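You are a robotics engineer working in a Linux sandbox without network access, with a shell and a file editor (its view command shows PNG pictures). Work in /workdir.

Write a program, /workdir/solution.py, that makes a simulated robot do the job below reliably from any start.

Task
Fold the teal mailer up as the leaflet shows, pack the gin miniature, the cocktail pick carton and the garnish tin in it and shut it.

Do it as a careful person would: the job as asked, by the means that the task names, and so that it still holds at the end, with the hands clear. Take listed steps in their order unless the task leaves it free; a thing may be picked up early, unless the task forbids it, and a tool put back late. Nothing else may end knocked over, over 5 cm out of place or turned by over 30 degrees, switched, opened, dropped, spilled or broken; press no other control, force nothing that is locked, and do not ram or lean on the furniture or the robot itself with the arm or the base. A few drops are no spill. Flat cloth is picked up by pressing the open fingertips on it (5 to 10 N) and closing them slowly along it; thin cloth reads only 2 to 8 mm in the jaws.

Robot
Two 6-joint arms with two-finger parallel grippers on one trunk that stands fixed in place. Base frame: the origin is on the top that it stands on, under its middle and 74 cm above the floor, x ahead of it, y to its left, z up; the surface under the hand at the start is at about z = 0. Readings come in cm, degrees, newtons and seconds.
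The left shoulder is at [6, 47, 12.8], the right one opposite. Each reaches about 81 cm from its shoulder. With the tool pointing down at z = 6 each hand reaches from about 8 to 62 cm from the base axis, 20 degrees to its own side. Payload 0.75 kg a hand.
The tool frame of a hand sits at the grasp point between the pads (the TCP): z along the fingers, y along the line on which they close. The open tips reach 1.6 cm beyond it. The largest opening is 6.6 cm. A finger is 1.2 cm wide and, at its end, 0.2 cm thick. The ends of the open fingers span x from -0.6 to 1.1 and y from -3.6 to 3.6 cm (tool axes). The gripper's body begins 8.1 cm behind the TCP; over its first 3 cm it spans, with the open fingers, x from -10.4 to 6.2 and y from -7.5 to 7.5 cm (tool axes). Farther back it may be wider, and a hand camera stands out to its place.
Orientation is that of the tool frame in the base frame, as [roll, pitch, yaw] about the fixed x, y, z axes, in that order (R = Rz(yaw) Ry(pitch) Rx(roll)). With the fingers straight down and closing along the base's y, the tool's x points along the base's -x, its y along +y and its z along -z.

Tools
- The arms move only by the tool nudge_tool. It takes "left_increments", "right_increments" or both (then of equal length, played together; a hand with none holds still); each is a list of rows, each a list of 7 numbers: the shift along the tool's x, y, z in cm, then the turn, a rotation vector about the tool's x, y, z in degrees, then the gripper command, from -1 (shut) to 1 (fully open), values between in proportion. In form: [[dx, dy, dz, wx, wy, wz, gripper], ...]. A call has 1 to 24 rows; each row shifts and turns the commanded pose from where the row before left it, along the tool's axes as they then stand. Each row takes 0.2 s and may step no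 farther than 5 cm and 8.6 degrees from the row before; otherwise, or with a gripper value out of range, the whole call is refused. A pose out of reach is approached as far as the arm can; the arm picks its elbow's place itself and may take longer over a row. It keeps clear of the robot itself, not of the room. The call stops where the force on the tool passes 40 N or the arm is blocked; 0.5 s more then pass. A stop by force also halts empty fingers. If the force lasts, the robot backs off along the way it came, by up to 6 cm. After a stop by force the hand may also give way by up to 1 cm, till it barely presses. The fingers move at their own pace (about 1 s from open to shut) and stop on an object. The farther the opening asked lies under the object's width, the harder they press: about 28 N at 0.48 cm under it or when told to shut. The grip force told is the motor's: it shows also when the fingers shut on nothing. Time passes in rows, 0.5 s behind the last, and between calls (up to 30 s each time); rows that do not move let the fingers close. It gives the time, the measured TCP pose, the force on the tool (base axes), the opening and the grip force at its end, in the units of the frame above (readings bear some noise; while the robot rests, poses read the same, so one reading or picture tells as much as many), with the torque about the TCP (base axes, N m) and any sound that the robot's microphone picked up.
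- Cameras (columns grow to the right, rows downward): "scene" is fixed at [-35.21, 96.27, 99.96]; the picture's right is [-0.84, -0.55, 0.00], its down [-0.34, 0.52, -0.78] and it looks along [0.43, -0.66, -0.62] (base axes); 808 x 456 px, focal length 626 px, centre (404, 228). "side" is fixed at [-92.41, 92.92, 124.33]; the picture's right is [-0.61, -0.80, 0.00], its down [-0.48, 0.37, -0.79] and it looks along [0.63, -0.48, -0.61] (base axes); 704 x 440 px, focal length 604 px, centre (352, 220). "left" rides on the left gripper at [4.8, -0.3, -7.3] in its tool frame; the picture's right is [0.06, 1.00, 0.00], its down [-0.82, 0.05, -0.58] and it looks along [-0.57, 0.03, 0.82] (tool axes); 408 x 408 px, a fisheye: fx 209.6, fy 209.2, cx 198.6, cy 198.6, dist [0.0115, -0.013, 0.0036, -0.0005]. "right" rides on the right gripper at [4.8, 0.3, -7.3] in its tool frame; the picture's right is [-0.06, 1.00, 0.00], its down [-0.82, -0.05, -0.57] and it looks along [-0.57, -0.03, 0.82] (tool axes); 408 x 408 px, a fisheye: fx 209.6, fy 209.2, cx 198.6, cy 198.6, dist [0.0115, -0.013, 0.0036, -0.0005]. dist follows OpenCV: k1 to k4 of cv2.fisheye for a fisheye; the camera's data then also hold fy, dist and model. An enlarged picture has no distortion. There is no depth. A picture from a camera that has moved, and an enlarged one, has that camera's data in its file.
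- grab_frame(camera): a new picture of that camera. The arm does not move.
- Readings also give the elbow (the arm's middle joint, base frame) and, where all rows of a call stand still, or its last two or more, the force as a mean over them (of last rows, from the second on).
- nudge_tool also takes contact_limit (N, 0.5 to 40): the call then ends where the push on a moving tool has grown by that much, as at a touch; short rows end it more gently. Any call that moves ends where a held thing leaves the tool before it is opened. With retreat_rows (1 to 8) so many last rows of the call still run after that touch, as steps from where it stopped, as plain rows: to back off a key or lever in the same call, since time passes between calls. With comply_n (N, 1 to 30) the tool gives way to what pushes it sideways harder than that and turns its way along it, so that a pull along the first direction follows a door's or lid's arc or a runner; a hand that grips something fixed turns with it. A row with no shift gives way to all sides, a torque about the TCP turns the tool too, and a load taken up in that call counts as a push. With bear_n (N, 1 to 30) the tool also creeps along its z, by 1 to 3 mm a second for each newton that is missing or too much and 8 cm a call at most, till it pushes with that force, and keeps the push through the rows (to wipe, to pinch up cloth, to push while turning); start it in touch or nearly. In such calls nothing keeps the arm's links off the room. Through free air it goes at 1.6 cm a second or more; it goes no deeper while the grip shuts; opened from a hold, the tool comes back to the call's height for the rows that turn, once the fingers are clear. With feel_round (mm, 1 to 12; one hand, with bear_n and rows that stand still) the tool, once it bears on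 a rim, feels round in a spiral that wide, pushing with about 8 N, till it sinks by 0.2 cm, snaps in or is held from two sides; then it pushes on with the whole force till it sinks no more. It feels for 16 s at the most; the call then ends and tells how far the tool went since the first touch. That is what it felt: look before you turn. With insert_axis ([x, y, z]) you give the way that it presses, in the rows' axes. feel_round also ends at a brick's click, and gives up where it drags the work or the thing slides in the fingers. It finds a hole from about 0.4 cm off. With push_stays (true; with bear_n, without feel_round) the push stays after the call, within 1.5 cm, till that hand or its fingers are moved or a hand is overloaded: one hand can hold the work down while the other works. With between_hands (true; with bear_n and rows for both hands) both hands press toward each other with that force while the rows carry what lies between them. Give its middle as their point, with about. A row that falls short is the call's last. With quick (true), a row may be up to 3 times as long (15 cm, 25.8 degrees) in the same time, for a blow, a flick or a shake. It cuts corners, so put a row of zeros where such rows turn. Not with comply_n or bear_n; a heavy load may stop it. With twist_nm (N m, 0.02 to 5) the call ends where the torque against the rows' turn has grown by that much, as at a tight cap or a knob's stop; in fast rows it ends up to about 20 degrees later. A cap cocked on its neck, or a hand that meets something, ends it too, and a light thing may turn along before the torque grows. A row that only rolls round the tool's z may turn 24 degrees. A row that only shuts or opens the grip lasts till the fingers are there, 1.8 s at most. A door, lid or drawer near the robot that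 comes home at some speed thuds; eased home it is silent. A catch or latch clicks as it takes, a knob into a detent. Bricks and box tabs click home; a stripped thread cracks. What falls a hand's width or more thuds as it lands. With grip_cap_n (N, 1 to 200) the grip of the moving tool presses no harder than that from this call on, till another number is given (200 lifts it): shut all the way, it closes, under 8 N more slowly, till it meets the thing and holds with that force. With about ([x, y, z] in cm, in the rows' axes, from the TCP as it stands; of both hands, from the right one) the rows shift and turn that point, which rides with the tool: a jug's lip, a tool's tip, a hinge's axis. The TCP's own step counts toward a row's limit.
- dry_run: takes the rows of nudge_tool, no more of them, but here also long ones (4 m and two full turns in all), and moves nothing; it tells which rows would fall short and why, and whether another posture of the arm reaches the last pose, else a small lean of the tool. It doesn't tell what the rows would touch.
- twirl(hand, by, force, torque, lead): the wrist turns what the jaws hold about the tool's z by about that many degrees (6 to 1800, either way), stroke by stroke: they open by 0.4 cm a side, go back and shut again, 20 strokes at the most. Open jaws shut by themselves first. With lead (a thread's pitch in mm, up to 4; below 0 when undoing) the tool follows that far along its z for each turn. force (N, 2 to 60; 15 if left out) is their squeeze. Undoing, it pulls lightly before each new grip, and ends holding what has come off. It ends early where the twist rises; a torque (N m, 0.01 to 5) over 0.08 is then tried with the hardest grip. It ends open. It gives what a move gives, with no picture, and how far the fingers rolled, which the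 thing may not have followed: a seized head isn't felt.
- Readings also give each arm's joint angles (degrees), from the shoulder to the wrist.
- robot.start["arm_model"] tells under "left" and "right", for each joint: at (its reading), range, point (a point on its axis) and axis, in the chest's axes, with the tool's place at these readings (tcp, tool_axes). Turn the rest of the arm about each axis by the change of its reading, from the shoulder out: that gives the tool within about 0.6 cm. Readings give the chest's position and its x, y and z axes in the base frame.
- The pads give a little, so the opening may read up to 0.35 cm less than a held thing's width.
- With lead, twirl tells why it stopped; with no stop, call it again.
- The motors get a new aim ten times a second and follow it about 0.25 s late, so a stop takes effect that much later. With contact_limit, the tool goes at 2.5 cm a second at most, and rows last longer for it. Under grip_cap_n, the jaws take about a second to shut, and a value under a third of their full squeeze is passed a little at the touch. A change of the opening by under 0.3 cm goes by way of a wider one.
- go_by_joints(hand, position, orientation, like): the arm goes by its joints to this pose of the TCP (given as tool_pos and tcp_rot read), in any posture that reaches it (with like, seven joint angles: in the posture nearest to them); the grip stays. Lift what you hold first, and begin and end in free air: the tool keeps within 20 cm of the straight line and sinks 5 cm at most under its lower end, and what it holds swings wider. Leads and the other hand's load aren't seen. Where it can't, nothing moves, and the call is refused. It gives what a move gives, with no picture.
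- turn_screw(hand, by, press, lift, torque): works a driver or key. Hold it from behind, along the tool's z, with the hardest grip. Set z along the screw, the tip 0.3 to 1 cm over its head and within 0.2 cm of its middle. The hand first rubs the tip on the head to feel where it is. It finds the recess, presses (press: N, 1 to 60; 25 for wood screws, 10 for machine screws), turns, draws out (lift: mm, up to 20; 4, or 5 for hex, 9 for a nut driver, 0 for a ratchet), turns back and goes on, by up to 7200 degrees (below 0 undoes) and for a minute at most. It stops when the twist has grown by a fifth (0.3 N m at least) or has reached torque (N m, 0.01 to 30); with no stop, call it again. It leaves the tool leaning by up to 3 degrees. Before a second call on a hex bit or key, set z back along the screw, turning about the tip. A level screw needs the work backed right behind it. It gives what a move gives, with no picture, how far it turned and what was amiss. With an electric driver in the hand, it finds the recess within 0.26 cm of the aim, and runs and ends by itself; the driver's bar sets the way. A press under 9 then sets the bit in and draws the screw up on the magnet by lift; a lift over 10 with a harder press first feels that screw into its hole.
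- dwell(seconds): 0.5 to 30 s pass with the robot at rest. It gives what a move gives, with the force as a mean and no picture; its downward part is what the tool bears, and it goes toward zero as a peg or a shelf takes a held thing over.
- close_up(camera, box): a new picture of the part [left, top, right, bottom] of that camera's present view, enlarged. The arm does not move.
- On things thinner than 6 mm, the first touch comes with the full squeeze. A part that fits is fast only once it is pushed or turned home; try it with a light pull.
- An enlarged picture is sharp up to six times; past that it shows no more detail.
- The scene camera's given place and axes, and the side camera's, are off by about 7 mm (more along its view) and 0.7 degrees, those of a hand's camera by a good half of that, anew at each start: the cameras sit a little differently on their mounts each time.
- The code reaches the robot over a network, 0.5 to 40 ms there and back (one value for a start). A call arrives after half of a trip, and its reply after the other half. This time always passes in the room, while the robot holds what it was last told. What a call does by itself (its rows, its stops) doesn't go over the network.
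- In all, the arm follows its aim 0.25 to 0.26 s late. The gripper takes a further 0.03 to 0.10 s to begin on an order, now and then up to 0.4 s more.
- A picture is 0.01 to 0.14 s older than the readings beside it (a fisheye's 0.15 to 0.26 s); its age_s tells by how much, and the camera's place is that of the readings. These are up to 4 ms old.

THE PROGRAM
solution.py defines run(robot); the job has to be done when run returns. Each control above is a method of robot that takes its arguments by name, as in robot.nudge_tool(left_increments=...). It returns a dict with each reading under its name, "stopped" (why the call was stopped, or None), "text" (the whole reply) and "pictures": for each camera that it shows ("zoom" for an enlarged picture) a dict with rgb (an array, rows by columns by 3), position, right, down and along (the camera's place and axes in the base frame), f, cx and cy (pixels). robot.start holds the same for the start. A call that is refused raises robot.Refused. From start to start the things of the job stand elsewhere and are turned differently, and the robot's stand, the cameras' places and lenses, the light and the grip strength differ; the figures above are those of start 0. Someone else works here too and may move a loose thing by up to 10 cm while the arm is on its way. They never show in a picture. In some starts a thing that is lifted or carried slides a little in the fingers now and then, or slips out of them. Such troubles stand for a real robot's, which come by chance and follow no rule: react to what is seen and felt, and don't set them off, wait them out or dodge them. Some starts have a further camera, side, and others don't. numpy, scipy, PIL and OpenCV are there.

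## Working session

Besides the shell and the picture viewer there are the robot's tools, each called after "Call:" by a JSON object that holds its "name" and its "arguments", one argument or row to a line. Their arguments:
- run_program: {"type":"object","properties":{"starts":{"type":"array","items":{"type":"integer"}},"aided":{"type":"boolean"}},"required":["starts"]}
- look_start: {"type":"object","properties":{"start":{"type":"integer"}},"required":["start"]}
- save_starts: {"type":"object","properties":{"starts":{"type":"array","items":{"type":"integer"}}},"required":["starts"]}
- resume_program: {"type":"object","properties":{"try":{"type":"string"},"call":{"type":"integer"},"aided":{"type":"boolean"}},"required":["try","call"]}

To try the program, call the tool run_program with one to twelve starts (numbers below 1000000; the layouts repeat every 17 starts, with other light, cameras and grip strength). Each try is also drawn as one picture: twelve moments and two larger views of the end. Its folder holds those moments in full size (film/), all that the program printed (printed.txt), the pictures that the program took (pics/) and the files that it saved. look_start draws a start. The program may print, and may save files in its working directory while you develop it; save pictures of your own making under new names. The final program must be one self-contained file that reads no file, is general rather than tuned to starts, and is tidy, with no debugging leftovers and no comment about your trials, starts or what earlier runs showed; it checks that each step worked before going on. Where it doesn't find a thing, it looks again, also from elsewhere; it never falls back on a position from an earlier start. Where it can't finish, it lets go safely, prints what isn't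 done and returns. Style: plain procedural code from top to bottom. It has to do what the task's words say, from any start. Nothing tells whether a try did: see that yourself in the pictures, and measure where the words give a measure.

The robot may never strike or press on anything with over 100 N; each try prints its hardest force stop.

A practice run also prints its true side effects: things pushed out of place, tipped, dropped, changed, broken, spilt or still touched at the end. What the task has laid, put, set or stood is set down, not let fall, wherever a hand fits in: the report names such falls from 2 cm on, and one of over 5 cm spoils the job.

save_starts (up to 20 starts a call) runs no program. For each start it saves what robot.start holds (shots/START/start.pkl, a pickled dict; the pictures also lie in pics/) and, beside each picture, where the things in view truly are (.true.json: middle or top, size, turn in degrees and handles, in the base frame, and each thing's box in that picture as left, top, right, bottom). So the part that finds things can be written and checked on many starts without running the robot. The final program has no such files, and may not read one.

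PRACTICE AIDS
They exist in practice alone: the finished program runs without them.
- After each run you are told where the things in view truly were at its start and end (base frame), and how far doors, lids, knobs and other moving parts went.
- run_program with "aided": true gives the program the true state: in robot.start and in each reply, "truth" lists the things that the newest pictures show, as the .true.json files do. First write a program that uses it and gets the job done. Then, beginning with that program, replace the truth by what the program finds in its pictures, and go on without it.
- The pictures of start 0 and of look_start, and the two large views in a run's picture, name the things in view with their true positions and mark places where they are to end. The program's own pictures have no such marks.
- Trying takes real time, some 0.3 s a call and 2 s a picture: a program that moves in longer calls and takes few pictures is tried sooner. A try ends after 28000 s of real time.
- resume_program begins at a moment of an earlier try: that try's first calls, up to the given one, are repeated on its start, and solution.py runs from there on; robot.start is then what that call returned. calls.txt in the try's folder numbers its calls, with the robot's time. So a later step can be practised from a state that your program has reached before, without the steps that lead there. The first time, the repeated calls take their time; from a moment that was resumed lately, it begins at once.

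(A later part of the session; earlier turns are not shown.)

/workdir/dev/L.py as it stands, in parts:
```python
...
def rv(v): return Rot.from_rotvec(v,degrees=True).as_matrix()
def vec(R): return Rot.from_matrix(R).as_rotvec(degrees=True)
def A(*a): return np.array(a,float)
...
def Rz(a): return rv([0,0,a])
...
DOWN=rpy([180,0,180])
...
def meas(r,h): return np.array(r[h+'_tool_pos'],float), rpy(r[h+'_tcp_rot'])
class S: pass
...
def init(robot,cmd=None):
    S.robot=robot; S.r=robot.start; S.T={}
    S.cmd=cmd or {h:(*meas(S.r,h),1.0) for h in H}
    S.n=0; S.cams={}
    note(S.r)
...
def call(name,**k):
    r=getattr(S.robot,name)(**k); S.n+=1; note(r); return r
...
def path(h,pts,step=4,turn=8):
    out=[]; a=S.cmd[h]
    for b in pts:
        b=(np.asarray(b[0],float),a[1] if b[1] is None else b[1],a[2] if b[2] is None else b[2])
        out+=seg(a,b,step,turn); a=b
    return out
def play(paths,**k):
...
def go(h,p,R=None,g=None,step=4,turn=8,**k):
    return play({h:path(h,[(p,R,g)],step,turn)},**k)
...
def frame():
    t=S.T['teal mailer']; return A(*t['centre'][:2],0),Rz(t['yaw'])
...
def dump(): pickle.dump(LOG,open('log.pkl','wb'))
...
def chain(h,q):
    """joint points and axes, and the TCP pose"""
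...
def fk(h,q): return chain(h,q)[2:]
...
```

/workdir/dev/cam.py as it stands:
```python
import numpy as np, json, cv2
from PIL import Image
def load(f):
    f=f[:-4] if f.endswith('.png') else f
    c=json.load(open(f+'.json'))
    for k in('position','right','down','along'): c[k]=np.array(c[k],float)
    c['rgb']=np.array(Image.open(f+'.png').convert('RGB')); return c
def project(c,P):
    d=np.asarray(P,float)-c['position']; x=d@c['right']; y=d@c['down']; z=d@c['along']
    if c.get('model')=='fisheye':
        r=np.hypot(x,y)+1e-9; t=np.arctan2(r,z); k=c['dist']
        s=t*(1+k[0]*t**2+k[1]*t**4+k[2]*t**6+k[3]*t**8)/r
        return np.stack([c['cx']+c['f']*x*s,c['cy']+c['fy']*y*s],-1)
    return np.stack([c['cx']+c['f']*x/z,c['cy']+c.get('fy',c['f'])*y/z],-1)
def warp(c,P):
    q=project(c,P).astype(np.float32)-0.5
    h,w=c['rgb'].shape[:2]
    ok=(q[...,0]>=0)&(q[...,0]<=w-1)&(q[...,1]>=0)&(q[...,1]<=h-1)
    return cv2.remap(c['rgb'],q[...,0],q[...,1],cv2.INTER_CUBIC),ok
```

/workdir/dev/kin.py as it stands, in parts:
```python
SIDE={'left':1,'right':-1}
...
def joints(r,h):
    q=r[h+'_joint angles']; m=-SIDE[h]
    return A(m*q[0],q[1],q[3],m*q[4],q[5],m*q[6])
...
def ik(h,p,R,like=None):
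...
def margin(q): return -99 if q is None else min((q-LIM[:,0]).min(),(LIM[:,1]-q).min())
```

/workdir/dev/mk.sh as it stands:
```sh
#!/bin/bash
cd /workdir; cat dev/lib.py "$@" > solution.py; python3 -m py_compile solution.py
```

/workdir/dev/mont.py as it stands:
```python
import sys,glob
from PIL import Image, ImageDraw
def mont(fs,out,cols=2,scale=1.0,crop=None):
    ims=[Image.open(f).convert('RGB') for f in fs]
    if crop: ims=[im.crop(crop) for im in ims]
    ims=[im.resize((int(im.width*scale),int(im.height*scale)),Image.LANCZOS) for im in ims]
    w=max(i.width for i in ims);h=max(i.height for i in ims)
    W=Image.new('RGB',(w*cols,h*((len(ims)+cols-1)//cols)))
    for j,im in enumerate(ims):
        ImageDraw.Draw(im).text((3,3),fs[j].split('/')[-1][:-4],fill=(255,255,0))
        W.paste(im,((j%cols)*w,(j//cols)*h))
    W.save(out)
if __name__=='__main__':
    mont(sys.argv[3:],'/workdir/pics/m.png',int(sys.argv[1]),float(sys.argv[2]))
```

```bash
cd /workdir; cat > dev/e4.py <<'E'
def run(robot):
    init(robot)
    call('grab_frame',camera='scene')
    O,M=frame(); rng=np.random.default_rng(1); out=[]
    for h in H: go(h,[30,35*SIDE[h],22],DOWN,1)
    for h in H:
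        q=joints(S.r,h); k=0
        while k<22:
            p=O+M@A(rng.uniform(-12,12),rng.uniform(-5,8),rng.uniform(9,17))
            a=rng.uniform(0,2*np.pi); t=rng.uniform(0,50)
            R=rv(A(np.cos(a),np.sin(a),0)*t)@Rz(rng.uniform(-180,180))@DOWN
            d=R@A(-.57,0,.82); cp=p+R@A(4.8,0,-7.3)
            if d[2]>-0.6: continue
            hit=M.T@(cp-d*cp[2]/d[2]-O)
            if abs(hit[0])>12 or not -6<hit[1]<16: continue
            if (p-20*R[:,2])[0]<19: continue
            pts=path(h,[(p,R,1)]); qq=q; ok=len(pts)<16
            for b in pts:
                q2=ik(h,b[0],b[1],qq)
                if margin(q2)<8 or abs(q2[4])<20 or np.abs(q2-qq).max()>25: ok=False;break
                qq=q2
            if not ok: continue
            play({h:pts+[pts[-1]]*2}); q=joints(S.r,h); r=call('grab_frame',camera=h); k+=1
            out.append((h,q,qq,meas(S.r,h),r['pictures'][h],S.r[h+'_ft_force']))
        go(h,S.cmd[h][0]+A(0,0,8))
        call('go_by_joints',hand=h,position=[30,35*SIDE[h],22],orientation=[180,0,180]); S.cmd[h]=(*meas(S.r,h),1); print(S.r['text'][:200])
    pickle.dump((out,O,M),open('cal.pkl','wb'))
    dump()
E
dev/mk.sh dev/kin.py dev/e4.py
```

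```text
(no output)
```

Call:
{"name": "run_program", "arguments": {
  "starts": [4,5,7],
  "aided": true
}}

```text
start 4: the program ran to its end; ended at 118 s after 95 calls; force stops 0; side effects: none; picture: runs/007_start4/film.png
truly, at the start (base frame, cm): teal mailer middle [31.5, 5.6, 0.1], turned 90.0 degrees; gin miniature middle [30.1, -28.4, 1.0], turned 151.0 degrees; teal mailer inside top [31.1, 5.6, 0.2], turned 90.0 degrees; cocktail pick carton middle [35.3, 27.5, 1.0], turned -45.0 degrees; garnish tin middle [7.7, 33.7, 0.9], turned -108.0 degrees; teal mailer left outer wall middle [31.5, -5.7, 0.1], turned to -0.0 degrees (shut 90.0, open 0.0); teal mailer left back ear middle [23.6, -5.0, 0.1], turned to 0.0 degrees (shut 90.0, open 0.0); teal mailer left wall top middle [31.4, -8.6, 0.1], turned to 0.0 degrees (shut 90.0, open 0.0); teal mailer back wall middle [23.5, 5.7, 0.1], turned to -0.0 degrees (shut 90.0, open 0.0); teal mailer left inner wall middle [31.4, -11.5, 0.1], turned to 0.0 degrees (shut 90.0, open 0.0); teal mailer left front ear middle [39.3, -5.1, 0.1], turned to -0.0 degrees (shut 90.0, open 0.0); teal mailer front wall middle [39.6, 5.5, 0.1], turned to 0.0 degrees (shut 90.0, open 0.0); teal mailer left lid wing middle [15.3, -4.0, 0.1], turned to 0.0 degrees (shut 90.0, open 0.0); teal mailer lid middle [15.6, 5.7, 0.1], turned to -0.0 degrees (shut 90.0, open 0.0); teal mailer right inner wall middle [31.7, 22.7, 0.1], turned to -0.0 degrees (shut 90.0, open 0.0); teal mailer right back ear middle [23.7, 16.3, 0.1], turned to 0.0 degrees (shut 90.0, open 0.0)
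truly, at the end (base frame, cm): teal mailer middle [31.5, 5.6, 0.1], turned 90.0 degrees; gin miniature middle [30.1, -28.4, 1.0], turned 151.0 degrees; teal mailer inside top [31.1, 5.6, 0.2], turned 90.0 degrees; cocktail pick carton middle [35.3, 27.5, 1.0], turned -45.0 degrees; garnish tin middle [7.7, 33.7, 0.9], turned -108.0 degrees; teal mailer right inner wall middle [31.7, 22.7, 0.1], turned to -0.0 degrees (shut 90.0, open 0.0); teal mailer right wall top middle [31.7, 19.8, 0.1], turned to -0.0 degrees (shut 90.0, open 0.0); teal mailer right outer wall middle [31.6, 16.9, 0.1], turned to -0.0 degrees (shut 90.0, open 0.0); teal mailer right back ear middle [23.7, 16.3, 0.1], turned to 0.0 degrees (shut 90.0, open 0.0); teal mailer right front ear middle [39.5, 16.2, 0.1], turned to -0.0 degrees (shut 90.0, open 0.0); teal mailer left inner wall middle [31.4, -11.5, 0.1], turned to 0.0 degrees (shut 90.0, open 0.0); teal mailer right lid wing middle [15.5, 15.5, 0.1], turned to 0.0 degrees (shut 90.0, open 0.0); teal mailer left wall top middle [31.4, -8.6, 0.1], turned to 0.0 degrees (shut 90.0, open 0.0); teal mailer left outer wall middle [31.5, -5.7, 0.1], turned to -0.0 degrees (shut 90.0, open 0.0); teal mailer left back ear middle [23.6, -5.0, 0.1], turned to 0.0 degrees (shut 90.0, open 0.0); teal mailer back wall middle [23.5, 5.7, 0.1], turned to -0.0 degrees (shut 90.0, open 0.0)
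truly, parts that move: teal mailer left outer wall turns from 90 (shut) to 0 (open) degrees: -0 at the start, -0 to -0 on the way, -0 at the end; teal mailer left back ear turns from 90 (shut) to 0 (open) degrees: 0 at the start, 0 to 0 on the way, 0 at the end; teal mailer left wall top turns from 90 (shut) to 0 (open) degrees: 0 at the start, 0 to 0 on the way, 0 at the end; teal mailer back wall turns from 90 (shut) to 0 (open) degrees: -0 at the start, -0 to -0 on the way, -0 at the end; teal mailer left inner wall turns from 90 (shut) to 0 (open) degrees: 0 at the start, 0 to 0 on the way, 0 at the end; teal mailer left front ear turns from 90 (shut) to 0 (open) degrees: -0 at the start, -0 to -0 on the way, -0 at the end; teal mailer front wall turns from 90 (shut) to 0 (open) degrees: 0 at the start, 0 to 0 on the way, 0 at the end; teal mailer left lid wing turns from 90 (shut) to 0 (open) degrees: 0 at the start, 0 to 0 on the way, 0 at the end
clock: 61.8
left_tool_pos: [29.92, 34.89, 20.85]
left_tcp_rot: [179.3, -2.2, -179.7]
left_ft_force: [0.6, -0.8, -4.9]
left_moment: [-0.17, -0.14, 0.04]
left_finger_gap: 6.61
left_grasp_force: 0.1
left
clock: 117.9
left_tool_pos: [29.98, 34.97, 21.52]
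left_tcp_rot: [179.5, -1.0, -179.8]
left_ft_force: [1.6, -1.0, -0.6]
left_moment: [-0.01, 0.0, 0.03]
left_finger_gap: 6.61
left_grasp_force: 0.1
left_

start 5: the program ran to its end; ended at 119 s after 95 calls; force stops 0; side effects: none; picture: runs/007_start5/film.png
truly, at the start (base frame, cm): teal mailer middle [26.4, 5.8, 0.1], turned 99.0 degrees; gin miniature middle [28.0, -26.6, 1.0], turned 42.0 degrees; teal mailer inside top [26.0, 5.7, 0.2], turned 99.0 degrees; cocktail pick carton middle [8.3, 22.2, 0.9], turned -11.0 degrees; garnish tin middle [18.1, 36.9, 0.9], turned -39.0 degrees; teal mailer left outer wall middle [28.1, -5.4, 0.1], turned to -0.0 degrees (shut 90.0, open 0.0); teal mailer left front ear middle [35.8, -3.6, 0.1], turned to -0.0 degrees (shut 90.0, open 0.0); teal mailer left wall top middle [28.5, -8.3, 0.1], turned to 0.0 degrees (shut 90.0, open 0.0); teal mailer front wall middle [34.4, 7.0, 0.1], turned to 0.0 degrees (shut 90.0, open 0.0); teal mailer left back ear middle [20.2, -5.9, 0.1], turned to 0.0 degrees (shut 90.0, open 0.0); teal mailer left inner wall middle [29.0, -11.1, 0.1], turned to 0.0 degrees (shut 90.0, open 0.0); teal mailer back wall middle [18.5, 4.6, 0.1], turned to -0.0 degrees (shut 90.0, open 0.0); teal mailer right outer wall middle [24.8, 17.0, 0.1], turned to -0.0 degrees (shut 90.0, open 0.0); teal mailer right front ear middle [32.7, 17.5, 0.1], turned to -0.0 degrees (shut 90.0, open 0.0); teal mailer left lid wing middle [11.9, -6.2, 0.1], turned to 0.0 degrees (shut 90.0, open 0.0); teal mailer right inner wall middle [23.9, 22.7, 0.1], turned to 0.0 degrees (shut 90.0, open 0.0)
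truly, at the end (base frame, cm): teal mailer middle [26.4, 5.8, 0.1], turned 99.0 degrees; gin miniature middle [28.0, -26.6, 1.0], turned 42.0 degrees; teal mailer inside top [26.0, 5.7, 0.2], turned 99.0 degrees; cocktail pick carton middle [8.3, 22.2, 0.9], turned -11.0 degrees; garnish tin middle [18.1, 36.9, 0.9], turned -39.0 degrees; teal mailer right inner wall middle [23.9, 22.7, 0.1], turned to 0.0 degrees (shut 90.0, open 0.0); teal mailer right wall top middle [24.3, 19.9, 0.1], turned to 0.0 degrees (shut 90.0, open 0.0); teal mailer right front ear middle [32.7, 17.5, 0.1], turned to -0.0 degrees (shut 90.0, open 0.0); teal mailer right outer wall middle [24.8, 17.0, 0.1], turned to -0.0 degrees (shut 90.0, open 0.0); teal mailer left inner wall middle [29.0, -11.1, 0.1], turned to 0.0 degrees (shut 90.0, open 0.0); teal mailer right back ear middle [17.1, 15.2, 0.1], turned to 0.0 degrees (shut 90.0, open 0.0); teal mailer left wall top middle [28.5, -8.3, 0.1], turned to 0.0 degrees (shut 90.0, open 0.0); teal mailer front wall middle [34.4, 7.0, 0.1], turned to 0.0 degrees (shut 90.0, open 0.0); teal mailer left outer wall middle [28.1, -5.4, 0.1], turned to -0.0 degrees (shut 90.0, open 0.0); teal mailer right lid wing middle [9.0, 13.1, 0.1], turned to 0.0 degrees (shut 90.0, open 0.0); teal mailer left back ear middle [20.2, -5.9, 0.1], turned to 0.0 degrees (shut 90.0, open 0.0)
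truly, parts that move: teal mailer left outer wall turns from 90 (shut) to 0 (open) degrees: -0 at the start, -0 to -0 on the way, -0 at the end; teal mailer left front ear turns from 90 (shut) to 0 (open) degrees: -0 at the start, -0 to -0 on the way, -0 at the end; teal mailer left wall top turns from 90 (shut) to 0 (open) degrees: 0 at the start, 0 to 0 on the way, 0 at the end; teal mailer front wall turns from 90 (shut) to 0 (open) degrees: 0 at the start, 0 to 0 on the way, 0 at the end; teal mailer left back ear turns from 90 (shut) to 0 (open) degrees: 0 at the start, 0 to 0 on the way, 0 at the end; teal mailer left inner wall turns from 90 (shut) to 0 (open) degrees: 0 at the start, 0 to 0 on the way, 0 at the end; teal mailer back wall turns from 90 (shut) to 0 (open) degrees: -0 at the start, -0 to -0 on the way, -0 at the end; teal mailer right outer wall turns from 90 (shut) to 0 (open) degrees: -0 at the start, -0 to -0 on the way, -0 at the end
clock: 61.9
left_tool_pos: [30.19, 34.83, 21.46]
left_tcp_rot: [179.4, -1.2, 179.4]
left_ft_force: [6.5, -4.8, 3.0]
left_moment: [0.1, 0.12, -0.03]
left_finger_gap: 6.6
left_grasp_force: 0.0
left_join
clock: 118.6
left_tool_pos: [29.98, 34.95, 21.5]
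left_tcp_rot: [179.6, -0.8, 179.9]
left_ft_force: [0.7, -1.4, -0.1]
left_moment: [0.01, -0.01, -0.04]
left_finger_gap: 6.6
left_grasp_force: 0.1
left_j

start 7: the program ran to its end; ended at 128 s after 95 calls; force stops 0; side effects: none; picture: runs/007_start7/film.png
truly, at the start (base frame, cm): teal mailer middle [28.3, 10.9, 0.1], turned 118.0 degrees; gin miniature middle [15.1, -27.8, 1.0], turned 159.0 degrees; teal mailer inside top [28.0, 10.8, 0.2], turned 118.0 degrees; cocktail pick carton middle [28.3, 42.3, 0.9], turned 16.0 degrees; garnish tin middle [29.8, 32.3, 0.9], turned 86.0 degrees; teal mailer left back ear middle [26.4, -2.2, 0.1], turned to 0.0 degrees (shut 90.0, open 0.0); teal mailer left outer wall middle [33.6, 1.0, 0.1], turned to -0.0 degrees (shut 90.0, open 0.0); teal mailer left wall top middle [35.0, -1.6, 0.1], turned to 0.0 degrees (shut 90.0, open 0.0); teal mailer left inner wall middle [36.4, -4.1, 0.1], turned to 0.0 degrees (shut 90.0, open 0.0); teal mailer back wall middle [21.2, 7.1, 0.1], turned to -0.0 degrees (shut 90.0, open 0.0); teal mailer left lid wing middle [18.7, -5.3, 0.1], turned to 0.0 degrees (shut 90.0, open 0.0); teal mailer left front ear middle [40.3, 5.3, 0.1], turned to -0.0 degrees (shut 90.0, open 0.0); teal mailer lid middle [14.2, 3.4, 0.1], turned to -0.0 degrees (shut 90.0, open 0.0); teal mailer front wall middle [35.4, 14.7, 0.1], turned to 0.0 degrees (shut 90.0, open 0.0); teal mailer right back ear middle [16.3, 16.6, 0.1], turned to 0.0 degrees (shut 90.0, open 0.0); teal mailer tuck flap middle [7.5, -0.2, 0.1], turned to -0.0 degrees (shut 90.0, open 0.0)
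truly, at the end (base frame, cm): teal mailer middle [28.3, 10.9, 0.1], turned 118.0 degrees; gin miniature middle [15.1, -27.8, 1.0], turned 159.0 degrees; teal mailer inside top [28.0, 10.8, 0.2], turned 118.0 degrees; cocktail pick carton middle [28.3, 42.3, 0.9], turned 16.0 degrees; garnish tin middle [29.8, 32.3, 0.9], turned 86.0 degrees; teal mailer right front ear middle [30.2, 24.1, 0.1], turned to -0.0 degrees (shut 90.0, open 0.0); teal mailer right inner wall middle [20.3, 26.0, 0.1], turned to 0.0 degrees (shut 90.0, open 0.0); teal mailer right wall top middle [21.6, 23.5, 0.1], turned to 0.0 degrees (shut 90.0, open 0.0); teal mailer right outer wall middle [23.0, 20.9, 0.1], turned to -0.0 degrees (shut 90.0, open 0.0); teal mailer front wall middle [35.4, 14.7, 0.1], turned to 0.0 degrees (shut 90.0, open 0.0); teal mailer right back ear middle [16.3, 16.6, 0.1], turned to 0.0 degrees (shut 90.0, open 0.0); teal mailer back wall middle [21.2, 7.1, 0.1], turned to -0.0 degrees (shut 90.0, open 0.0); teal mailer left inner wall middle [36.4, -4.1, 0.1], turned to 0.0 degrees (shut 90.0, open 0.0); teal mailer right lid wing middle [9.5, 11.9, 0.1], turned to 0.0 degrees (shut 90.0, open 0.0); teal mailer left front ear middle [40.3, 5.3, 0.1], turned to -0.0 degrees (shut 90.0, open 0.0); teal mailer left lid wing middle [18.7, -5.3, 0.1], turned to 0.0 degrees (shut 90.0, open 0.0)
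truly, parts that move: teal mailer left back ear turns from 90 (shut) to 0 (open) degrees: 0 at the start, 0 to 0 on the way, 0 at the end; teal mailer left outer wall turns from 90 (shut) to 0 (open) degrees: -0 at the start, -0 to -0 on the way, -0 at the end; teal mailer left wall top turns from 90 (shut) to 0 (open) degrees: 0 at the start, 0 to 0 on the way, 0 at the end; teal mailer left inner wall turns from 90 (shut) to 0 (open) degrees: 0 at the start, 0 to 0 on the way, 0 at the end; teal mailer back wall turns from 90 (shut) to 0 (open) degrees: -0 at the start, -0 to -0 on the way, -0 at the end; teal mailer left lid wing turns from 90 (shut) to 0 (open) degrees: 0 at the start, 0 to 0 on the way, 0 at the end; teal mailer left front ear turns from 90 (shut) to 0 (open) degrees: -0 at the start, -0 to -0 on the way, -0 at the end; teal mailer lid turns from 90 (shut) to 0 (open) degrees: -0 at the start, -0 to -0 on the way, -0 at the end
clock: 63.1
left_tool_pos: [30.12, 34.86, 21.37]
left_tcp_rot: [179.2, -1.4, 179.5]
left_ft_force: [5.4, -3.1, 3.2]
left_moment: [0.16, 0.18, -0.03]
left_finger_gap: 6.6
left_grasp_force: 0.1
left_joi
clock: 128.3
left_tool_pos: [30.0, 35.01, 21.53]
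left_tcp_rot: [179.6, -0.9, 179.8]
left_ft_force: [0.6, -0.3, -0.5]
left_moment: [-0.01, 0.01, 0.0]
left_finger_gap: 6.6
left_grasp_force: 0.0
left_joi
```

```bash
cd /workdir; ls runs; d=runs/007_start4; python3 dev/mont.py 4 1 $(ls $d/pics/*left.png | tail -8)
```

```text
002_start1
003_start15
004_start3
005_start3
006_start3
007_start4
007_start5
007_start7
```

View /workdir/pics/m.png

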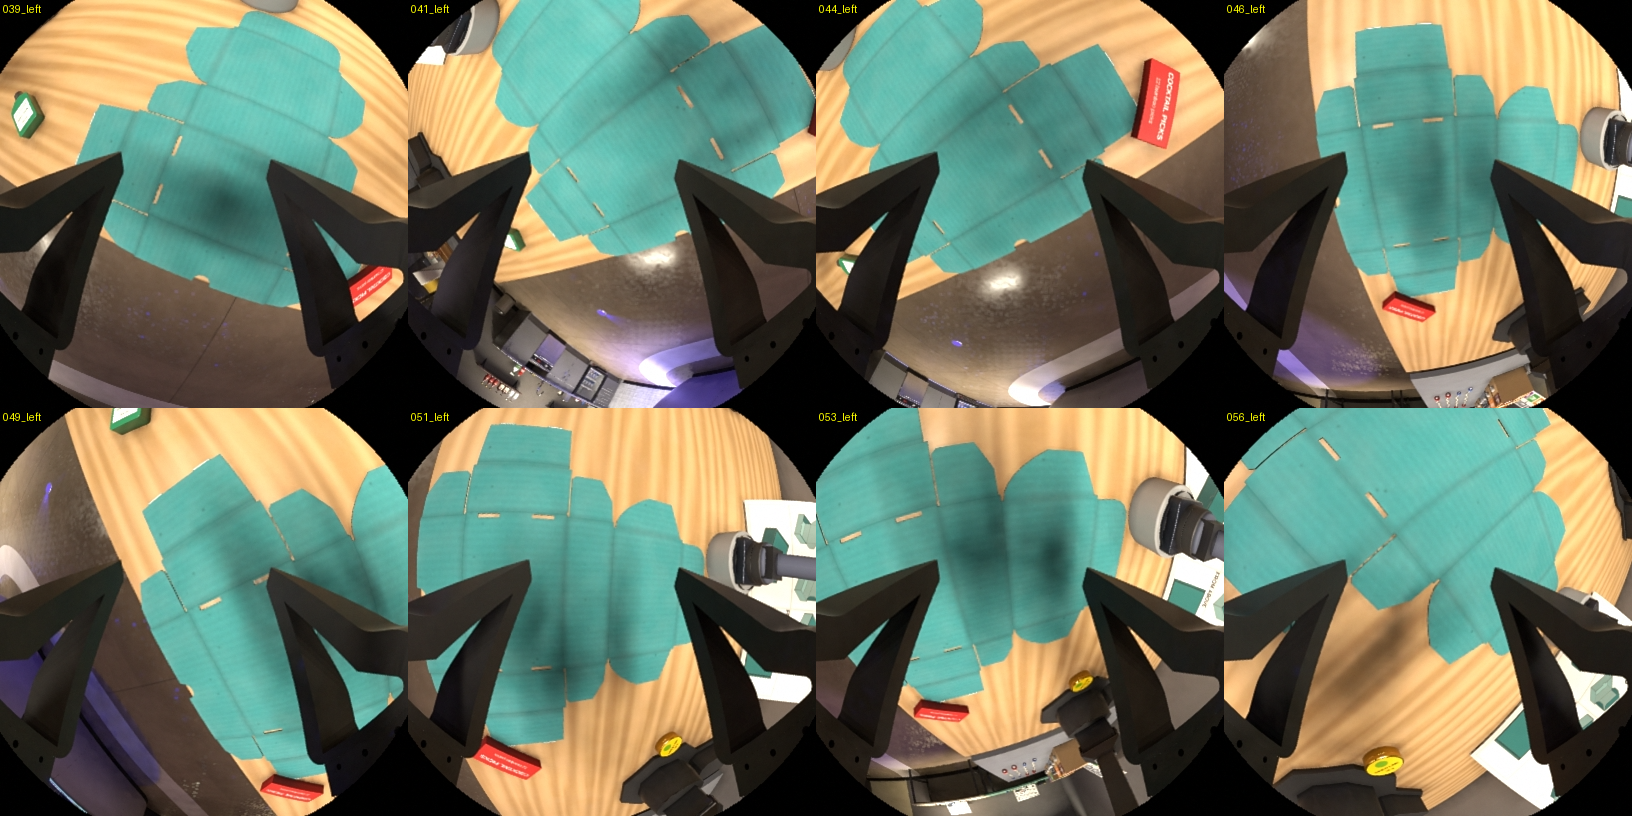

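```bash
cd /workdir; cat > dev/fit1.py <<'E'
import sys; sys.path.insert(0,'/workdir/dev')
from L import *
from cam import *
from scipy import ndimage as ndi
from scipy.optimize import least_squares
HALF=[(0,-9.65),(.45,-9.75),(.85,-10.05),(1.07,-10.7),(8.33,-10.7),(8.33,-10.52),(10.75,-10.4),(13.27,-9.0),(13.27,-5.97),(12.87,-5.55),(12.87,-5.42),(13.98,-5.42),(13.98,-5.15),(19.67,-4.82),(19.67,4.82),(13.98,5.15),(13.98,5.42),(12.87,5.42),(12.87,5.55),(13.27,5.97),(13.27,9),(10.75,10.4),(8.33,10.52),(8.33,10.75),(7.76,10.75),(7.76,10.97),(8.3,11.05),(9,11.35),(10,12.1),(11,13.25),(11.7,14.3),(12.3,15.35),(12.3,19.1),(7.76,20.7),(7.76,21.2),(7.3,21.2),(7.3,23.9),(7.2,24.6),(6.7,25.4),(5.9,25.9),(5.1,26.07)]
OUT=np.array(HALF+[(-u,v) for u,v in HALF[:0:-1]])
def samples(poly,d=0.4):
    P=[];N=[]
    for a,b in zip(poly,np.roll(poly,-1,0)):
        L=np.linalg.norm(b-a)
        if L<0.7: continue
        t=(b-a)/L
        for s in np.linspace(.25,L-.25,max(1,int(L/d))): P.append([*(a+t*s),0.12]);N.append([t[1],-t[0],0])
    return np.array(P),np.array(N)
PS,NS=samples(OUT)
def setpose(c,p,R): return {**c,'position':p,'right':R[:,0],'down':R[:,1],'along':R[:,2]}
def campose(c):
    R=np.stack([c['right'],c['down'],c['along']],1); u,_,v=np.linalg.svd(R); return np.array(c['position'],float),u@v
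def fit(c,O,M):
    im=c['rgb'].astype(float); sc=(im[...,1]-im[...,0]); br=im.sum(2)
    P=O+PS@M.T; N=NS@M.T; p,R=campose(c)
    for it,rad in enumerate((24,18,12,8,5,3,3)):
        cc=setpose(c,p,R); q=project(cc,P); n=project(cc,P+0.05*N)-q; t=project(cc,P+0.05*np.cross(N,[0,0,1]))-q
        t/=np.linalg.norm(t,axis=1)[:,None]; m=np.stack([t[:,1],-t[:,0]],1); m*=np.sign((m*n).sum(1))[:,None]
        s=np.arange(-rad-2,rad+2.01,0.5); X=q[:,None]+s[None,:,None]*m[:,None]
        g=lambda I:ndi.map_coordinates(I,[X[...,1]-.5,X[...,0]-.5],order=1,cval=0)
        v=g(sc); b=g(br)
        ins,out=v[:,:-8],v[:,8:]; mid=(ins+out)/2
        d=v[:,3:-5]-v[:,5:-3]
        ok=(ins>25)&(out<-15)&(b[:,8:]>200)
        d=np.where(ok,d*(1-0.3*np.abs(s[4:-4])/rad),-1); k=d.argmax(1); i=np.arange(len(k)); good=d[i,k]>0
        w=v[i[:,None],k[:,None]+np.arange(9)]; fr=np.clip((w-w[:,-1:])/(w[:,:1]-w[:,-1:]+1e-9),0,1)
        off=s[k]+(fr.sum(1)-0.5)*0.5; E=q+off[:,None]*m
        if good.sum()<30: return None
        def res(x): return ((project(setpose(c,p+x[:3],rv(x[3:])@R),P[good])-E[good])*m[good]).sum(1)
        r=least_squares(lambda x:np.r_[res(x),x[:3]*(1 if it<3 else .01)],np.zeros(6),loss='cauchy',f_scale=max(.5,rad/6)); p=p+r.x[:3]; R=rv(r.x[3:])@R
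    return p,R,good.sum(),np.median(np.abs(r.fun))
if __name__=='__main__':
    ALL={}
    for run in('007_start4','007_start5','007_start7'):
        out,O,M=pickle.load(open(f'/workdir/runs/{run}/cal.pkl','rb')); ALL[run]=[]
        for h,q,qc,(pm,Rm),c,F in out:
            f=fit(c,O,M)
            if f is None: print('fail'); continue
            p,R,n,e=f; p0,R0=campose(c); dR=R@R0.T; tp=p+dR@(pm+Rm@A(0,0,1.6)-p0)
            ALL[run].append((h,q,qc,pm,Rm,p0,R0,p,R,n,e,F))
            if run.endswith('4'): print(h[0],np.round(q).astype(int),'tip',tp-pm-Rm@A(0,0,1.6),'rot',vec(dR).round(1),'in tool',(Rm.T@vec(dR)).round(1),n,round(e,2))
    pickle.dump(ALL,open('/workdir/dev/cal.pkl','wb'))
E
python3 dev/fit1.py
```

```text
l [-70  29  74  10  89 -44] tip [ 0.28 -0.7  -0.63] rot [-2.5 -3.   1.7] in tool [ 1.  -3.2 -2.6] 133 0.11
l [-64  28  74  -4  74 -29] tip [ 0.28 -0.88 -0.52] rot [-2.1 -2.2  2.4] in tool [ 0.4 -3.2 -2.2] 112 0.07
l [-46  32  59  -5 107  19] tip [ 0.09 -0.75 -1.11] rot [-0.7 -3.1  2.7] in tool [-1.8 -2.4 -2.9] 264 0.09
l [-54  17  88 -22  76   0] tip [ 0.16 -0.89 -0.84] rot [-0.6 -2.2  3.2] in tool [-1.1 -3.  -2.3] 222 0.13
l [-54  16  97  -7  61  81] tip [-0.34 -1.18 -0.49] rot [-2.  -1.8  2.3] in tool [-2.9 -0.1 -2. ] 193 0.1
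l [-69  48  40  20  96 121] tip [-0.55 -0.94 -0.61] rot [-2.8 -2.   1.5] in tool [-2.   1.9 -2.6] 233 0.09
l [-56  19  90   1  73  15] tip [ 0.24 -1.02 -0.62] rot [-2.  -2.2  2.1] in tool [-1.4 -2.6 -2.2] 162 0.22
l [-59  22  88 -16  59 -44] tip [ 0.28 -0.69 -0.54] rot [-1.4 -1.9  2.8] in tool [ 1.2 -2.8 -1.9] 108 0.11
l [-49  42  53 -39  81 -82] tip [-0.19 -0.5  -1.08] rot [ 0.7 -1.1  3.4] in tool [ 2.1 -1.8 -2.4] 234 0.09
l [-59  24  80 -12  60 -82] tip [ 0.2  -0.49 -0.5 ] rot [-1.4 -1.3  2.7] in tool [ 2.3 -1.2 -2.1] 195 0.19
l [-74  58  22  22 118   4] tip [ 0.26 -0.98 -0.58] rot [-3.1 -3.2  1.4] in tool [-1.3 -3.2 -3.2] 124 0.08
l [-66  41  54  10 105   7] tip [ 0.18 -0.96 -0.82] rot [-2.4 -3.1  1.7] in tool [-1.4 -2.9 -2.8] 161 0.2
l [-71  36  69  32 106  30] tip [ 0.1  -0.83 -0.9 ] rot [-3.2 -3.  -0.1] in tool [-2.5 -2.2 -2.9] 224 0.13
l [-59  18  83  -1 100 -43] tip [ 0.27 -0.39 -1.03] rot [-1.2 -3.1  2.2] in tool [ 1.  -2.7 -2.7] 198 0.16
l [-48  40  51 -33  99 -64] tip [-0.14 -0.53 -1.19] rot [ 0.7 -1.7  3.4] in tool [ 1.6 -2.2 -2.8] 259 0.07
l [-44  18  86 -27  82   8] tip [ 0.11 -0.81 -0.98] rot [ 0.2 -2.1  3.3] in tool [-1.5 -2.7 -2.5] 242 0.11
l [-47  24  74 -10  96  -6] tip [ 0.2  -0.66 -1.09] rot [-0.4 -2.9  2.7] in tool [-0.8 -2.9 -2.7] 245 0.1
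l [ -56   41   41  -14   97 -136] tip [-0.38 -0.27 -0.77] rot [-0.7 -1.5  3.3] in tool [ 2.2  0.9 -2.8] 288 0.11
l [ -62   25   84   -8   44 -108] tip [ 0.03 -0.54 -0.34] rot [-1.7 -0.4  2.2] in tool [ 2.   0.3 -2. ] 197 0.18
l [ -49   20   85  -36   73 -130] tip [-0.52 -0.24 -0.93] rot [ 0.4 -1.1  3.1] in tool [ 2.3  0.8 -2.3] 278 0.1
l [ -63   43   46  -16  104 -144] tip [-0.58 -0.26 -0.79] rot [-0.6 -2.1  3.1] in tool [ 2.1  1.3 -2.9] 204 0.08
l [ -44   -2  126  -35   45 -161] tip [-0.61 -0.36 -0.66] rot [-0.1 -1.2  2.4] in tool [ 1.2  1.8 -1.6] 168 0.07
r [ 62  22  81   4  72 -49] tip [-0.98  0.86 -0.07] rot [ 4.3  2.1 -4.8] in tool [ 0.1 -4.7  4.9] 192 0.1
r [ 51  39  50  11 100 -36] tip [-0.88  0.98 -0.17] rot [ 3.9  1.1 -4.5] in tool [-1.3 -4.8  3.4] 278 0.13
r [ 64  56  20   6 105  42] tip [-0.52  1.58  1.19] rot [ 6.   0.6 -3.8] in tool [-6.  -2.1  3.2] 169 0.07
r [ 66  22  86   5  60 149] tip [-0.06  0.55 -0.03] rot [ 3.8  2.6 -5. ] in tool [1.  3.8 5.6] 161 0.06
r [ 55  19  99  16  24 150] tip [0.77 0.01 0.36] rot [ 4.6  2.7 -5.4] in tool [-0.3  3.   6.9] 210 0.13
r [ 57  23  89  48  40 151] tip [0.77 0.06 0.26] rot [ 2.4  3.6 -5.8] in tool [0.4 3.5 6.4] 241 0.08
r [ 64  20  85   8  64 103] tip [-0.07  0.99  0.11] rot [ 3.6  2.1 -5.1] in tool [-2.2  3.2  5.3] 220 0.09
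r [ 67  44  44  12  62 104] tip [0.01 0.75 0.73] rot [ 4.   3.6 -4.1] in tool [-2.4  3.1  5.5] 192 0.08
r [55 43 48 25 92 -2] tip [-0.72  1.21  0.47] rot [ 3.   1.8 -5.1] in tool [-3.2 -3.6  3.9] 165 0.05
r [ 62  44  46  -9 106 -23] tip [-0.97  0.73 -0.77] rot [ 4.5  0.5 -3.5] in tool [-2.  -4.3  3.2] 232 0.08
r [ 61  30  67  -1  85 -37] tip [-1.02  0.88 -0.36] rot [ 4.6  1.6 -4.3] in tool [-1.1 -4.7  4.3] 268 0.13
r [ 66  35  60  -3  95 -28] tip [-1.21  0.76 -0.5 ] rot [ 4.2  1.3 -4.2] in tool [-1.7 -4.5  3.7] 243 0.07
r [ 67  48  35   3 103 -65] tip [-1.2   0.47 -0.32] rot [ 4.1  2.1 -3.9] in tool [ 1.2 -4.8  3.4] 179 0.08
r [  63   36   54    3   80 -166] tip [-0.45  0.3  -0.12] rot [ 4.1  2.6 -4.2] in tool [4.  1.8 4.7] 228 0.1
r [ 72  30  75 -12  59 -50] tip [-1.04  0.66 -0.25] rot [ 4.9  3.4 -3.7] in tool [ 0.4 -4.3  5.5] 120 0.08
r [ 48  51  30  22 109 -62] tip [-0.9   0.78  0.25] rot [ 3.6  1.4 -4.3] in tool [ 1.3 -5.   2.7] 242 0.07
r [ 64  39  57   0  83 -71] tip [-1.1   0.62 -0.24] rot [ 4.2  2.2 -4.3] in tool [ 1.4 -4.5  4.4] 170 0.06
r [ 59  47  26   3 104 -42] tip [-1.04  0.71 -0.22] rot [ 4.8  1.9 -3.4] in tool [-0.6 -5.   3.5] 234 0.1
r [  57   39   56    9   94 -115] tip [-0.84  0.51 -0.15] rot [ 3.3  1.6 -4.6] in tool [ 3.9 -2.4  3.7] 192 0.07
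r [  64   45   41    7   75 -114] tip [-0.72  0.41  0.16] rot [ 4.2  3.4 -3.7] in tool [ 3.9 -2.   4.8] 156 0.07
r [ 65  43  48   8  89 -98] tip [-1.01  0.49 -0.03] rot [ 3.6  2.5 -4.4] in tool [ 3.3 -3.3  4.1] 187 0.08
r [  62   23   76   -7   78 -119] tip [-0.79  0.3  -0.47] rot [ 4.6  2.  -4.1] in tool [ 4.1 -1.9  4.6] 281 0.11
```

```bash
cd /workdir; cat > dev/fit2.py <<'E'
import sys; sys.path.insert(0,'/workdir/dev')
from L import *
from scipy.optimize import least_squares
ALL=pickle.load(open('/workdir/dev/cal.pkl','rb'))
def grav(h,q):
    P,Ax,p,R=chain(h,q)
    ms=[(0.79,1,P[1]+(P[2]-P[1])*0.68),(0.32,2,P[2]+(P[4]-P[2])*.35),(0.41,3,P[2]+(P[4]-P[2])*.84),(0.115,4,P[4]+R[:,2]*4.7),(0.68,5,P[4]+R@A(-2.2,0,10.5))]
    return np.array([sum(np.cross(c-P[j],[0,0,-9.81*m])@Ax[j] for m,k,c in ms if k>=j)/100 for j in range(6)])
def model(h,d,x,mode):
    q=d['q']; g=d['g']
    dq=x[:6].copy()
    if 'c' in mode: dq=dq+x[12:18]*g
    if 'b' in mode: dq=dq+x[18:24]*np.tanh(g/0.03)
    if 's' in mode: dq=dq+x[24:30]*np.radians(q-d['qm'])
    if 'd' in mode: dq=dq+x[33:39]*d['dir']
    p,R=fk(h,q+dq); cp=d['cp']+x[6:9]; cR=rv(x[9:12])@d['cR']
    return p+R@cp,R@cR
for run,L in ALL.items():
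  for h in H:
    D=[];prev=None
    for (hh,q,qc,pm,Rm,p0,R0,p,R,n,e,F) in L:
        if hh!=h: continue
        q=ik(h,pm,Rm,q)
        D.append(dict(q=q,g=grav(h,q),cp=Rm.T@(p0-pm),cR=Rm.T@R0,p=p,R=R,dir=np.sign(q-prev) if prev is not None else q*0)); prev=q
    qm=np.mean([d['q'] for d in D],0)
    for d in D: d['qm']=qm
    for mode in('','c','cb','cbs','cbd'):
        def res(x,raw=False):
            o=[]
            for d in D:
                p,R=model(h,d,x,mode); pt=d['p']+np.cross(A(0,0,np.radians(x[32])),d['p']-A(29,7,0))+A(x[30],x[31],0); Rt=Rz(x[32])@d['R']
                dR=Rt@R.T; lever=R[:,2]*10
                o.append(np.r_[pt+dR@lever-p-lever,vec(dR)*0.2])
            o=np.array(o)
            if raw: return o
            return np.r_[o.ravel(),x[:6]*.01,x[6:9]*.1,x[9:12]*.05,x[12:30]*.01,x[30:32]*1,x[32]*.2,x[33:]*.01]
        r=least_squares(res,np.zeros(39),loss='soft_l1',f_scale=.1); o=res(r.x,True); x=r.x
        print(run[4:],h[0],mode,'rms',np.sqrt((o[:,:3]**2).mean(0)),(np.sqrt((o[:,3:]**2).mean())*5).round(2),'off',x[:6],'cam',x[6:12] if mode in('cb',) else '',*(['c',x[13:18]] if 'c' in mode else []),*(['b',x[19:24]] if 'b' in mode else []),*(['s',x[24:30]] if 's' in mode else []),*(['d',x[33:]] if 'd' in mode else []))
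E
python3 dev/fit2.py
```

```text
start4 l  rms [0.04 0.04 0.05] 0.15 off [-1.14 -0.38  0.53  1.08 -2.69 -2.47] cam 
start4 l c rms [0.04 0.04 0.05] 0.15 off [-1.09 -0.73  0.05  1.04 -2.69 -2.55] cam  c [ 0.02  0.19  0.49 -0.05 -0.49]
start4 l cb rms [0.04 0.04 0.05] 0.15 off [-1.09 -0.37  0.02  1.04 -2.69 -2.55] cam [-0.46  0.13  0.77 -0.13 -0.32 -0.31] c [ 0.02  0.19  0.56 -0.04  1.2 ] b [-0.37  0.02 -0.02 -0.   -0.09]
start4 l cbs rms [0.04 0.04 0.04] 0.16 off [-1.07 -1.02  0.94  1.07 -2.76 -2.51] cam  c [ 0.17 -0.24  0.26  0.25  1.37] b [-1.02  0.94 -0.02  0.01 -0.14] s [ 0.23 -0.9  -0.35 -0.2  -0.13 -0.04]
start4 l cbd rms [0.04 0.04 0.04] 0.15 off [-1.07 -0.32  0.01  1.02 -2.73 -2.55] cam  c [-0.    0.23  0.55 -0.05  0.7 ] b [-0.32  0.01 -0.01  0.01 -0.08] d [ 0.01  0.02 -0.03 -0.02  0.02 -0.04]
start4 r  rms [0.04 0.1  0.28] 0.3 off [-0.14 -0.46  0.38  3.27 -2.88  3.5 ] cam 
start4 r c rms [0.04 0.1  0.27] 0.3 off [-0.14 -0.21 -0.21  3.28 -2.85  3.52] cam  c [-0.03  0.14  0.17 -0.04 -0.22]
start4 r cb rms [0.04 0.1  0.27] 0.3 off [-0.14 -0.11 -0.09  3.28 -2.86  3.53] cam [-0.12  0.4   0.61 -0.08 -0.43  0.03] c [-0.03  0.14  0.26  0.07  0.19] b [-0.11 -0.09 -0.02 -0.02 -0.03]
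start4 r cbs rms [0.03 0.1  0.24] 0.29 off [-0.19 -2.13  1.91  3.22 -3.19  3.43] cam  c [ 0.42 -0.75 -0.41 -0.59  0.18] b [-2.13  1.91 -0.06 -0.01 -0.11] s [ 0.05 -2.91 -1.   -0.56 -0.94  0.04]
start4 r cbd rms [0.03 0.1  0.28] 0.3 off [-0.14 -0.1  -0.07  3.28 -2.86  3.53] cam  c [-0.03  0.13  0.27  0.1   0.36] b [-0.1  -0.07 -0.02 -0.02 -0.03] d [-0.    0.01 -0.    0.    0.01  0.02]
start5 l  rms [0.02 0.05 0.04] 0.1 off [ 0.62  0.16 -0.18  0.36  1.63  1.61] cam 
start5 l c rms [0.02 0.05 0.04] 0.1 off [ 0.62  0.56 -0.24  0.38  1.66  1.63] cam  c [-0.04 -0.02 -0.34  0.13 -0.6 ]
start5 l cb rms [0.02 0.05 0.04] 0.1 off [ 0.62  0.28 -0.12  0.37  1.66  1.63] cam [-0.42 -0.09  0.15 -0.15  0.03  0.13] c [-0.04 -0.02 -0.26  0.09 -0.57] b [ 0.28 -0.12 -0.01  0.01 -0.  ]
start5 l cbs rms [0.02 0.04 0.04] 0.09 off [ 0.61  0.23 -0.07  0.32  1.6   1.64] cam  c [-0.01 -0.07  0.07  0.17 -0.52] b [ 0.23 -0.07 -0.   -0.01 -0.01] s [-0.38 -0.07  0.14  0.17  0.18 -0.02]
start5 l cbd rms [0.02 0.05 0.04] 0.1 off [ 0.62  0.3  -0.11  0.37  1.65  1.64] cam  c [-0.04 -0.03 -0.26  0.11 -0.67] b [ 0.3  -0.11 -0.03 -0.    0.01] d [-0.    0.01  0.01 -0.03 -0.   -0.01]
start5 r  rms [0.03 0.05 0.04] 0.1 off [ 0.33  0.5  -0.68 -1.08  0.87 -0.29] cam 
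start5 r c rms [0.03 0.04 0.03] 0.1 off [ 0.33  1.02 -0.85 -1.1   0.89 -0.31] cam  c [-0.05 -0.   -0.27  0.13  0.01]
start5 r cb rms [0.03 0.04 0.03] 0.1 off [ 0.33  0.51 -0.43 -1.1   0.9  -0.31] cam [ 0.34  0.47 -0.16 -0.06  0.21 -0.12] c [-0.05 -0.   -0.32  0.23 -0.63] b [ 0.51 -0.43  0.01 -0.02  0.04]
start5 r cbs rms [0.03 0.04 0.02] 0.1 off [ 0.34  0.81 -0.82 -1.06  0.92 -0.3 ] cam  c [-0.11  0.19  0.23  0.27 -0.41] b [ 0.81 -0.82 -0.01 -0.03  0.03] s [-0.2   0.43  0.15  0.26  0.16  0.  ]
start5 r cbd rms [0.03 0.04 0.02] 0.1 off [ 0.33  0.49 -0.39 -1.09  0.9  -0.31] cam  c [-0.04 -0.03 -0.27  0.26 -0.57] b [ 0.49 -0.39  0.02 -0.02  0.03] d [-0.01 -0.02 -0.03 -0.   -0.02 -0.01]
start7 l  rms [0.04 0.04 0.04] 0.1 off [-0.    0.34  0.15  1.77  1.65  1.63] cam 
start7 l c rms [0.04 0.04 0.04] 0.1 off [-0.04  0.91 -0.53  1.81  1.64  1.69] cam  c [-0.05  0.13 -0.61 -0.01  0.51]
start7 l cb rms [0.03 0.04 0.04] 0.1 off [-0.05  0.44 -0.21  1.81  1.61  1.69] cam [-0.65  0.22  0.92 -0.09 -0.11 -0.08] c [-0.05  0.11 -0.82  0.27  1.2 ] b [ 0.44 -0.21  0.05 -0.05 -0.05]
start7 l cbs rms [0.03 0.04 0.03] 0.1 off [-0.07  1.22 -0.71  1.75  1.49  1.66] cam  c [-0.24  0.37 -0.3   0.    0.73] b [ 1.22 -0.71  0.05 -0.04 -0.01] s [-0.53  0.98  0.1   0.32  0.23 -0.01]
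start7 l cbd rms [0.03 0.04 0.04] 0.09 off [-0.05  0.42 -0.17  1.82  1.6   1.69] cam  c [-0.04  0.09 -0.84  0.22  1.32] b [ 0.42 -0.17  0.05 -0.06 -0.06] d [-0.01 -0.02 -0.02  0.   -0.04 -0.02]
start7 r  rms [0.04 0.03 0.07] 0.1 off [-0.19  0.04 -0.04 -0.47  1.12  0.94] cam 
start7 r c rms [0.04 0.03 0.08] 0.1 off [-0.18  0.64 -0.13 -0.49  1.11  0.93] cam  c [-0.06  0.   -0.2  -0.22 -1.4 ]
start7 r cb rms [0.04 0.03 0.08] 0.1 off [-0.18  0.32 -0.07 -0.49  1.12  0.92] cam [ 0.14 -0.29  0.21 -0.    0.4   0.11] c [-0.06  0.   -0.07 -0.06 -1.04] b [ 0.32 -0.07 -0.03 -0.02 -0.02]
start7 r cbs rms [0.03 0.03 0.04] 0.1 off [-0.17  3.48 -2.35 -0.46  1.31  0.99] cam  c [-0.76  1.14  0.38 -0.88 -0.7 ] b [ 3.48 -2.35 -0.02 -0.   -0.01] s [-0.26  3.05  0.43  0.31  0.25 -0.06]
start7 r cbd rms [0.04 0.03 0.07] 0.09 off [-0.17  0.25  0.17 -0.5   1.09  0.95] cam  c [-0.04 -0.13 -0.12 -0.02 -0.52] b [ 0.25  0.17 -0.03 -0.05 -0.02] d [-0.01 -0.04 -0.02 -0.01 -0.05 -0.05]
```

```bash
cd /workdir; python3 - <<'E'
import sys; sys.path.insert(0,'/workdir/dev')
from L import *
L=pickle.load(open('/workdir/runs/007_start5/log.pkl','rb'))
for h in H:
  prev=None
  for r,c in L:
    q=ik(h,*meas(r,h),joints(r,h)); qc=ik(h,c[h][0],c[h][1],q)
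    if prev is not None and np.abs(qc-prev).max()>1 and r['clock']%60<30: print(h[0],'move',np.round(qc-prev).astype(int),'err',q-qc,meas(r,h)[0]-c[h][0])
    prev=qc
E
python3 - <<'E'
import re
print(open('/workdir/runs/003_start15/calls.txt').read()[:300])
E
```

```text
l move [  4 -14  18   0  -4   4] err [-0.1   0.85 -0.31 -0.18 -0.18  0.  ] [ 0.23 -0.24 -0.24]
l move [-43  41 -31  -4 -16  -7] err [-0.06 -0.5   0.9   0.63 -0.07 -0.58] [ 0.02  0.42 -0.08]
l move [18 -3 -2 -2 28 48] err [-0.23  1.46  0.28  0.26 -0.14 -0.26] [-0.07 -0.03 -1.16]
l move [ -9 -11  18 -17 -28 -20] err [-0.08  1.8  -0.9   0.71  0.51 -0.37] [ 0.25 -0.16 -0.93]
l move [ -1  -1  10  16 -14  80] err [-0.24  1.63 -0.51  0.58  0.16 -0.36] [ 0.05 -0.1  -0.93]
l move [-12  33 -55  26  36  42] err [-0.07  0.05  0.17  0.33  0.34 -0.34] [-0.01  0.18 -0.09]
l move [  11  -30   48  -18  -23 -108] err [-0.18  1.44 -0.27  0.45  0.18  0.03] [ 0.03 -0.01 -0.87]
l move [ -3   7  -5 -16 -15 -57] err [ 0.13 -0.25 -0.15  0.81  0.5  -0.29] [0.24 0.21 0.2 ]
l move [ 14  15 -27 -25  20 -30] err [-0.16 -0.01 -0.03  0.87  0.14 -0.24] [-0.01  0.13 -0.17]
l move [-13 -16  20  29 -18  -7] err [-0.07  1.84 -0.48  0.5   0.26 -0.35] [ 0.12 -0.08 -1.38]
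l move [  0   0 -15   1  15   2] err [-0.1   1.85  0.12  0.33 -0.14 -0.24] [ 0.17 -0.35 -1.25]
l move [ 43 -32  42  -7 -29 -36] err [ 0.11 -0.18  0.32 -0.01 -0.14 -0.29] [-0.07  0.09 -0.08]
r move [-37 -57  76   0 -20 -37] err [-0.35  0.9  -0.45  0.76 -0.27 -0.28] [ 0.32  0.27 -0.19]
r move [ 40  36 -23   4 -18 -72] err [-0.06 -1.33  1.1  -0.18 -0.44  0.12] [-0.04 -0.37  0.48]
r move [-12  17 -30   7  27  13] err [ 0.13 -0.88  0.5   0.12 -0.27 -0.28] [-0.19  0.01  0.52]
r move [ 14   8 -14  -6  -2  78] err [-0.05 -1.23  1.23  0.05 -0.72 -0.36] [-0.02 -0.12  0.53]
r move [-6  2 -9 12  0 45] err [ 0.16  0.3  -0.95 -0.23  0.64 -0.08] [-0.07  0.04  0.17]
r move [  8 -30  58 -14 -37  64] err [ 0.05  1.05  0.06 -0.28 -0.08  0.17] [ 0.02 -0.05 -0.91]
r move [-11  -1  11   5 -35   7] err [ 0.07  0.2  -0.4  -0.03  0.39  0.32] [-0.02  0.12  0.01]
r move [ 2  3 -8 40 12 -7] err [ 0.12 -0.84  0.12 -0.91 -0.34  0.66] [ 0.04 -0.08  0.64]
r move [  5  -4  -4 -42  28 -47] err [-0.12  1.08 -0.21  0.11 -0.3   0.51] [ 0.14  0.15 -0.74]
r move [  6  22 -34   2  -8   3] err [ 0.11 -0.84  0.48 -0.64  0.3   0.21] [-0.03 -0.28  0.51]
r move [ -14    0    2   16   31 -111] err [ 0.09 -1.09  0.72  0.1  -0.49  0.16] [-0.14 -0.03  0.63]
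r move [  7   2  -6 -33  18 -18] err [-0.03 -0.21 -0.5   0.22 -0.03  0.24] [0.03 0.19 0.38]
1 0.8 s nudge_tool
2 1.5 s nudge_tool
3 2.3 s nudge_tool
4 4.1 s nudge_tool
5 4.2 s close_up
6 4.2 s close_up
7 4.3 s close_up
8 4.3 s close_up
9 4.4 s close_up
10 4.4 s close_up
11 4.5 s close_up
12 4.5 s close_up
13 4.5 s close_up
14 7.7 s nudge_tool
15 7.8 s close_up
16 9.5 s nudge_tool
17 9.5 s Traceback (most recent call last):
  File "<stdin>", line 8, in <module>
TypeError: unsupported operand type(s) for -: 'NoneType' and 'float'
```

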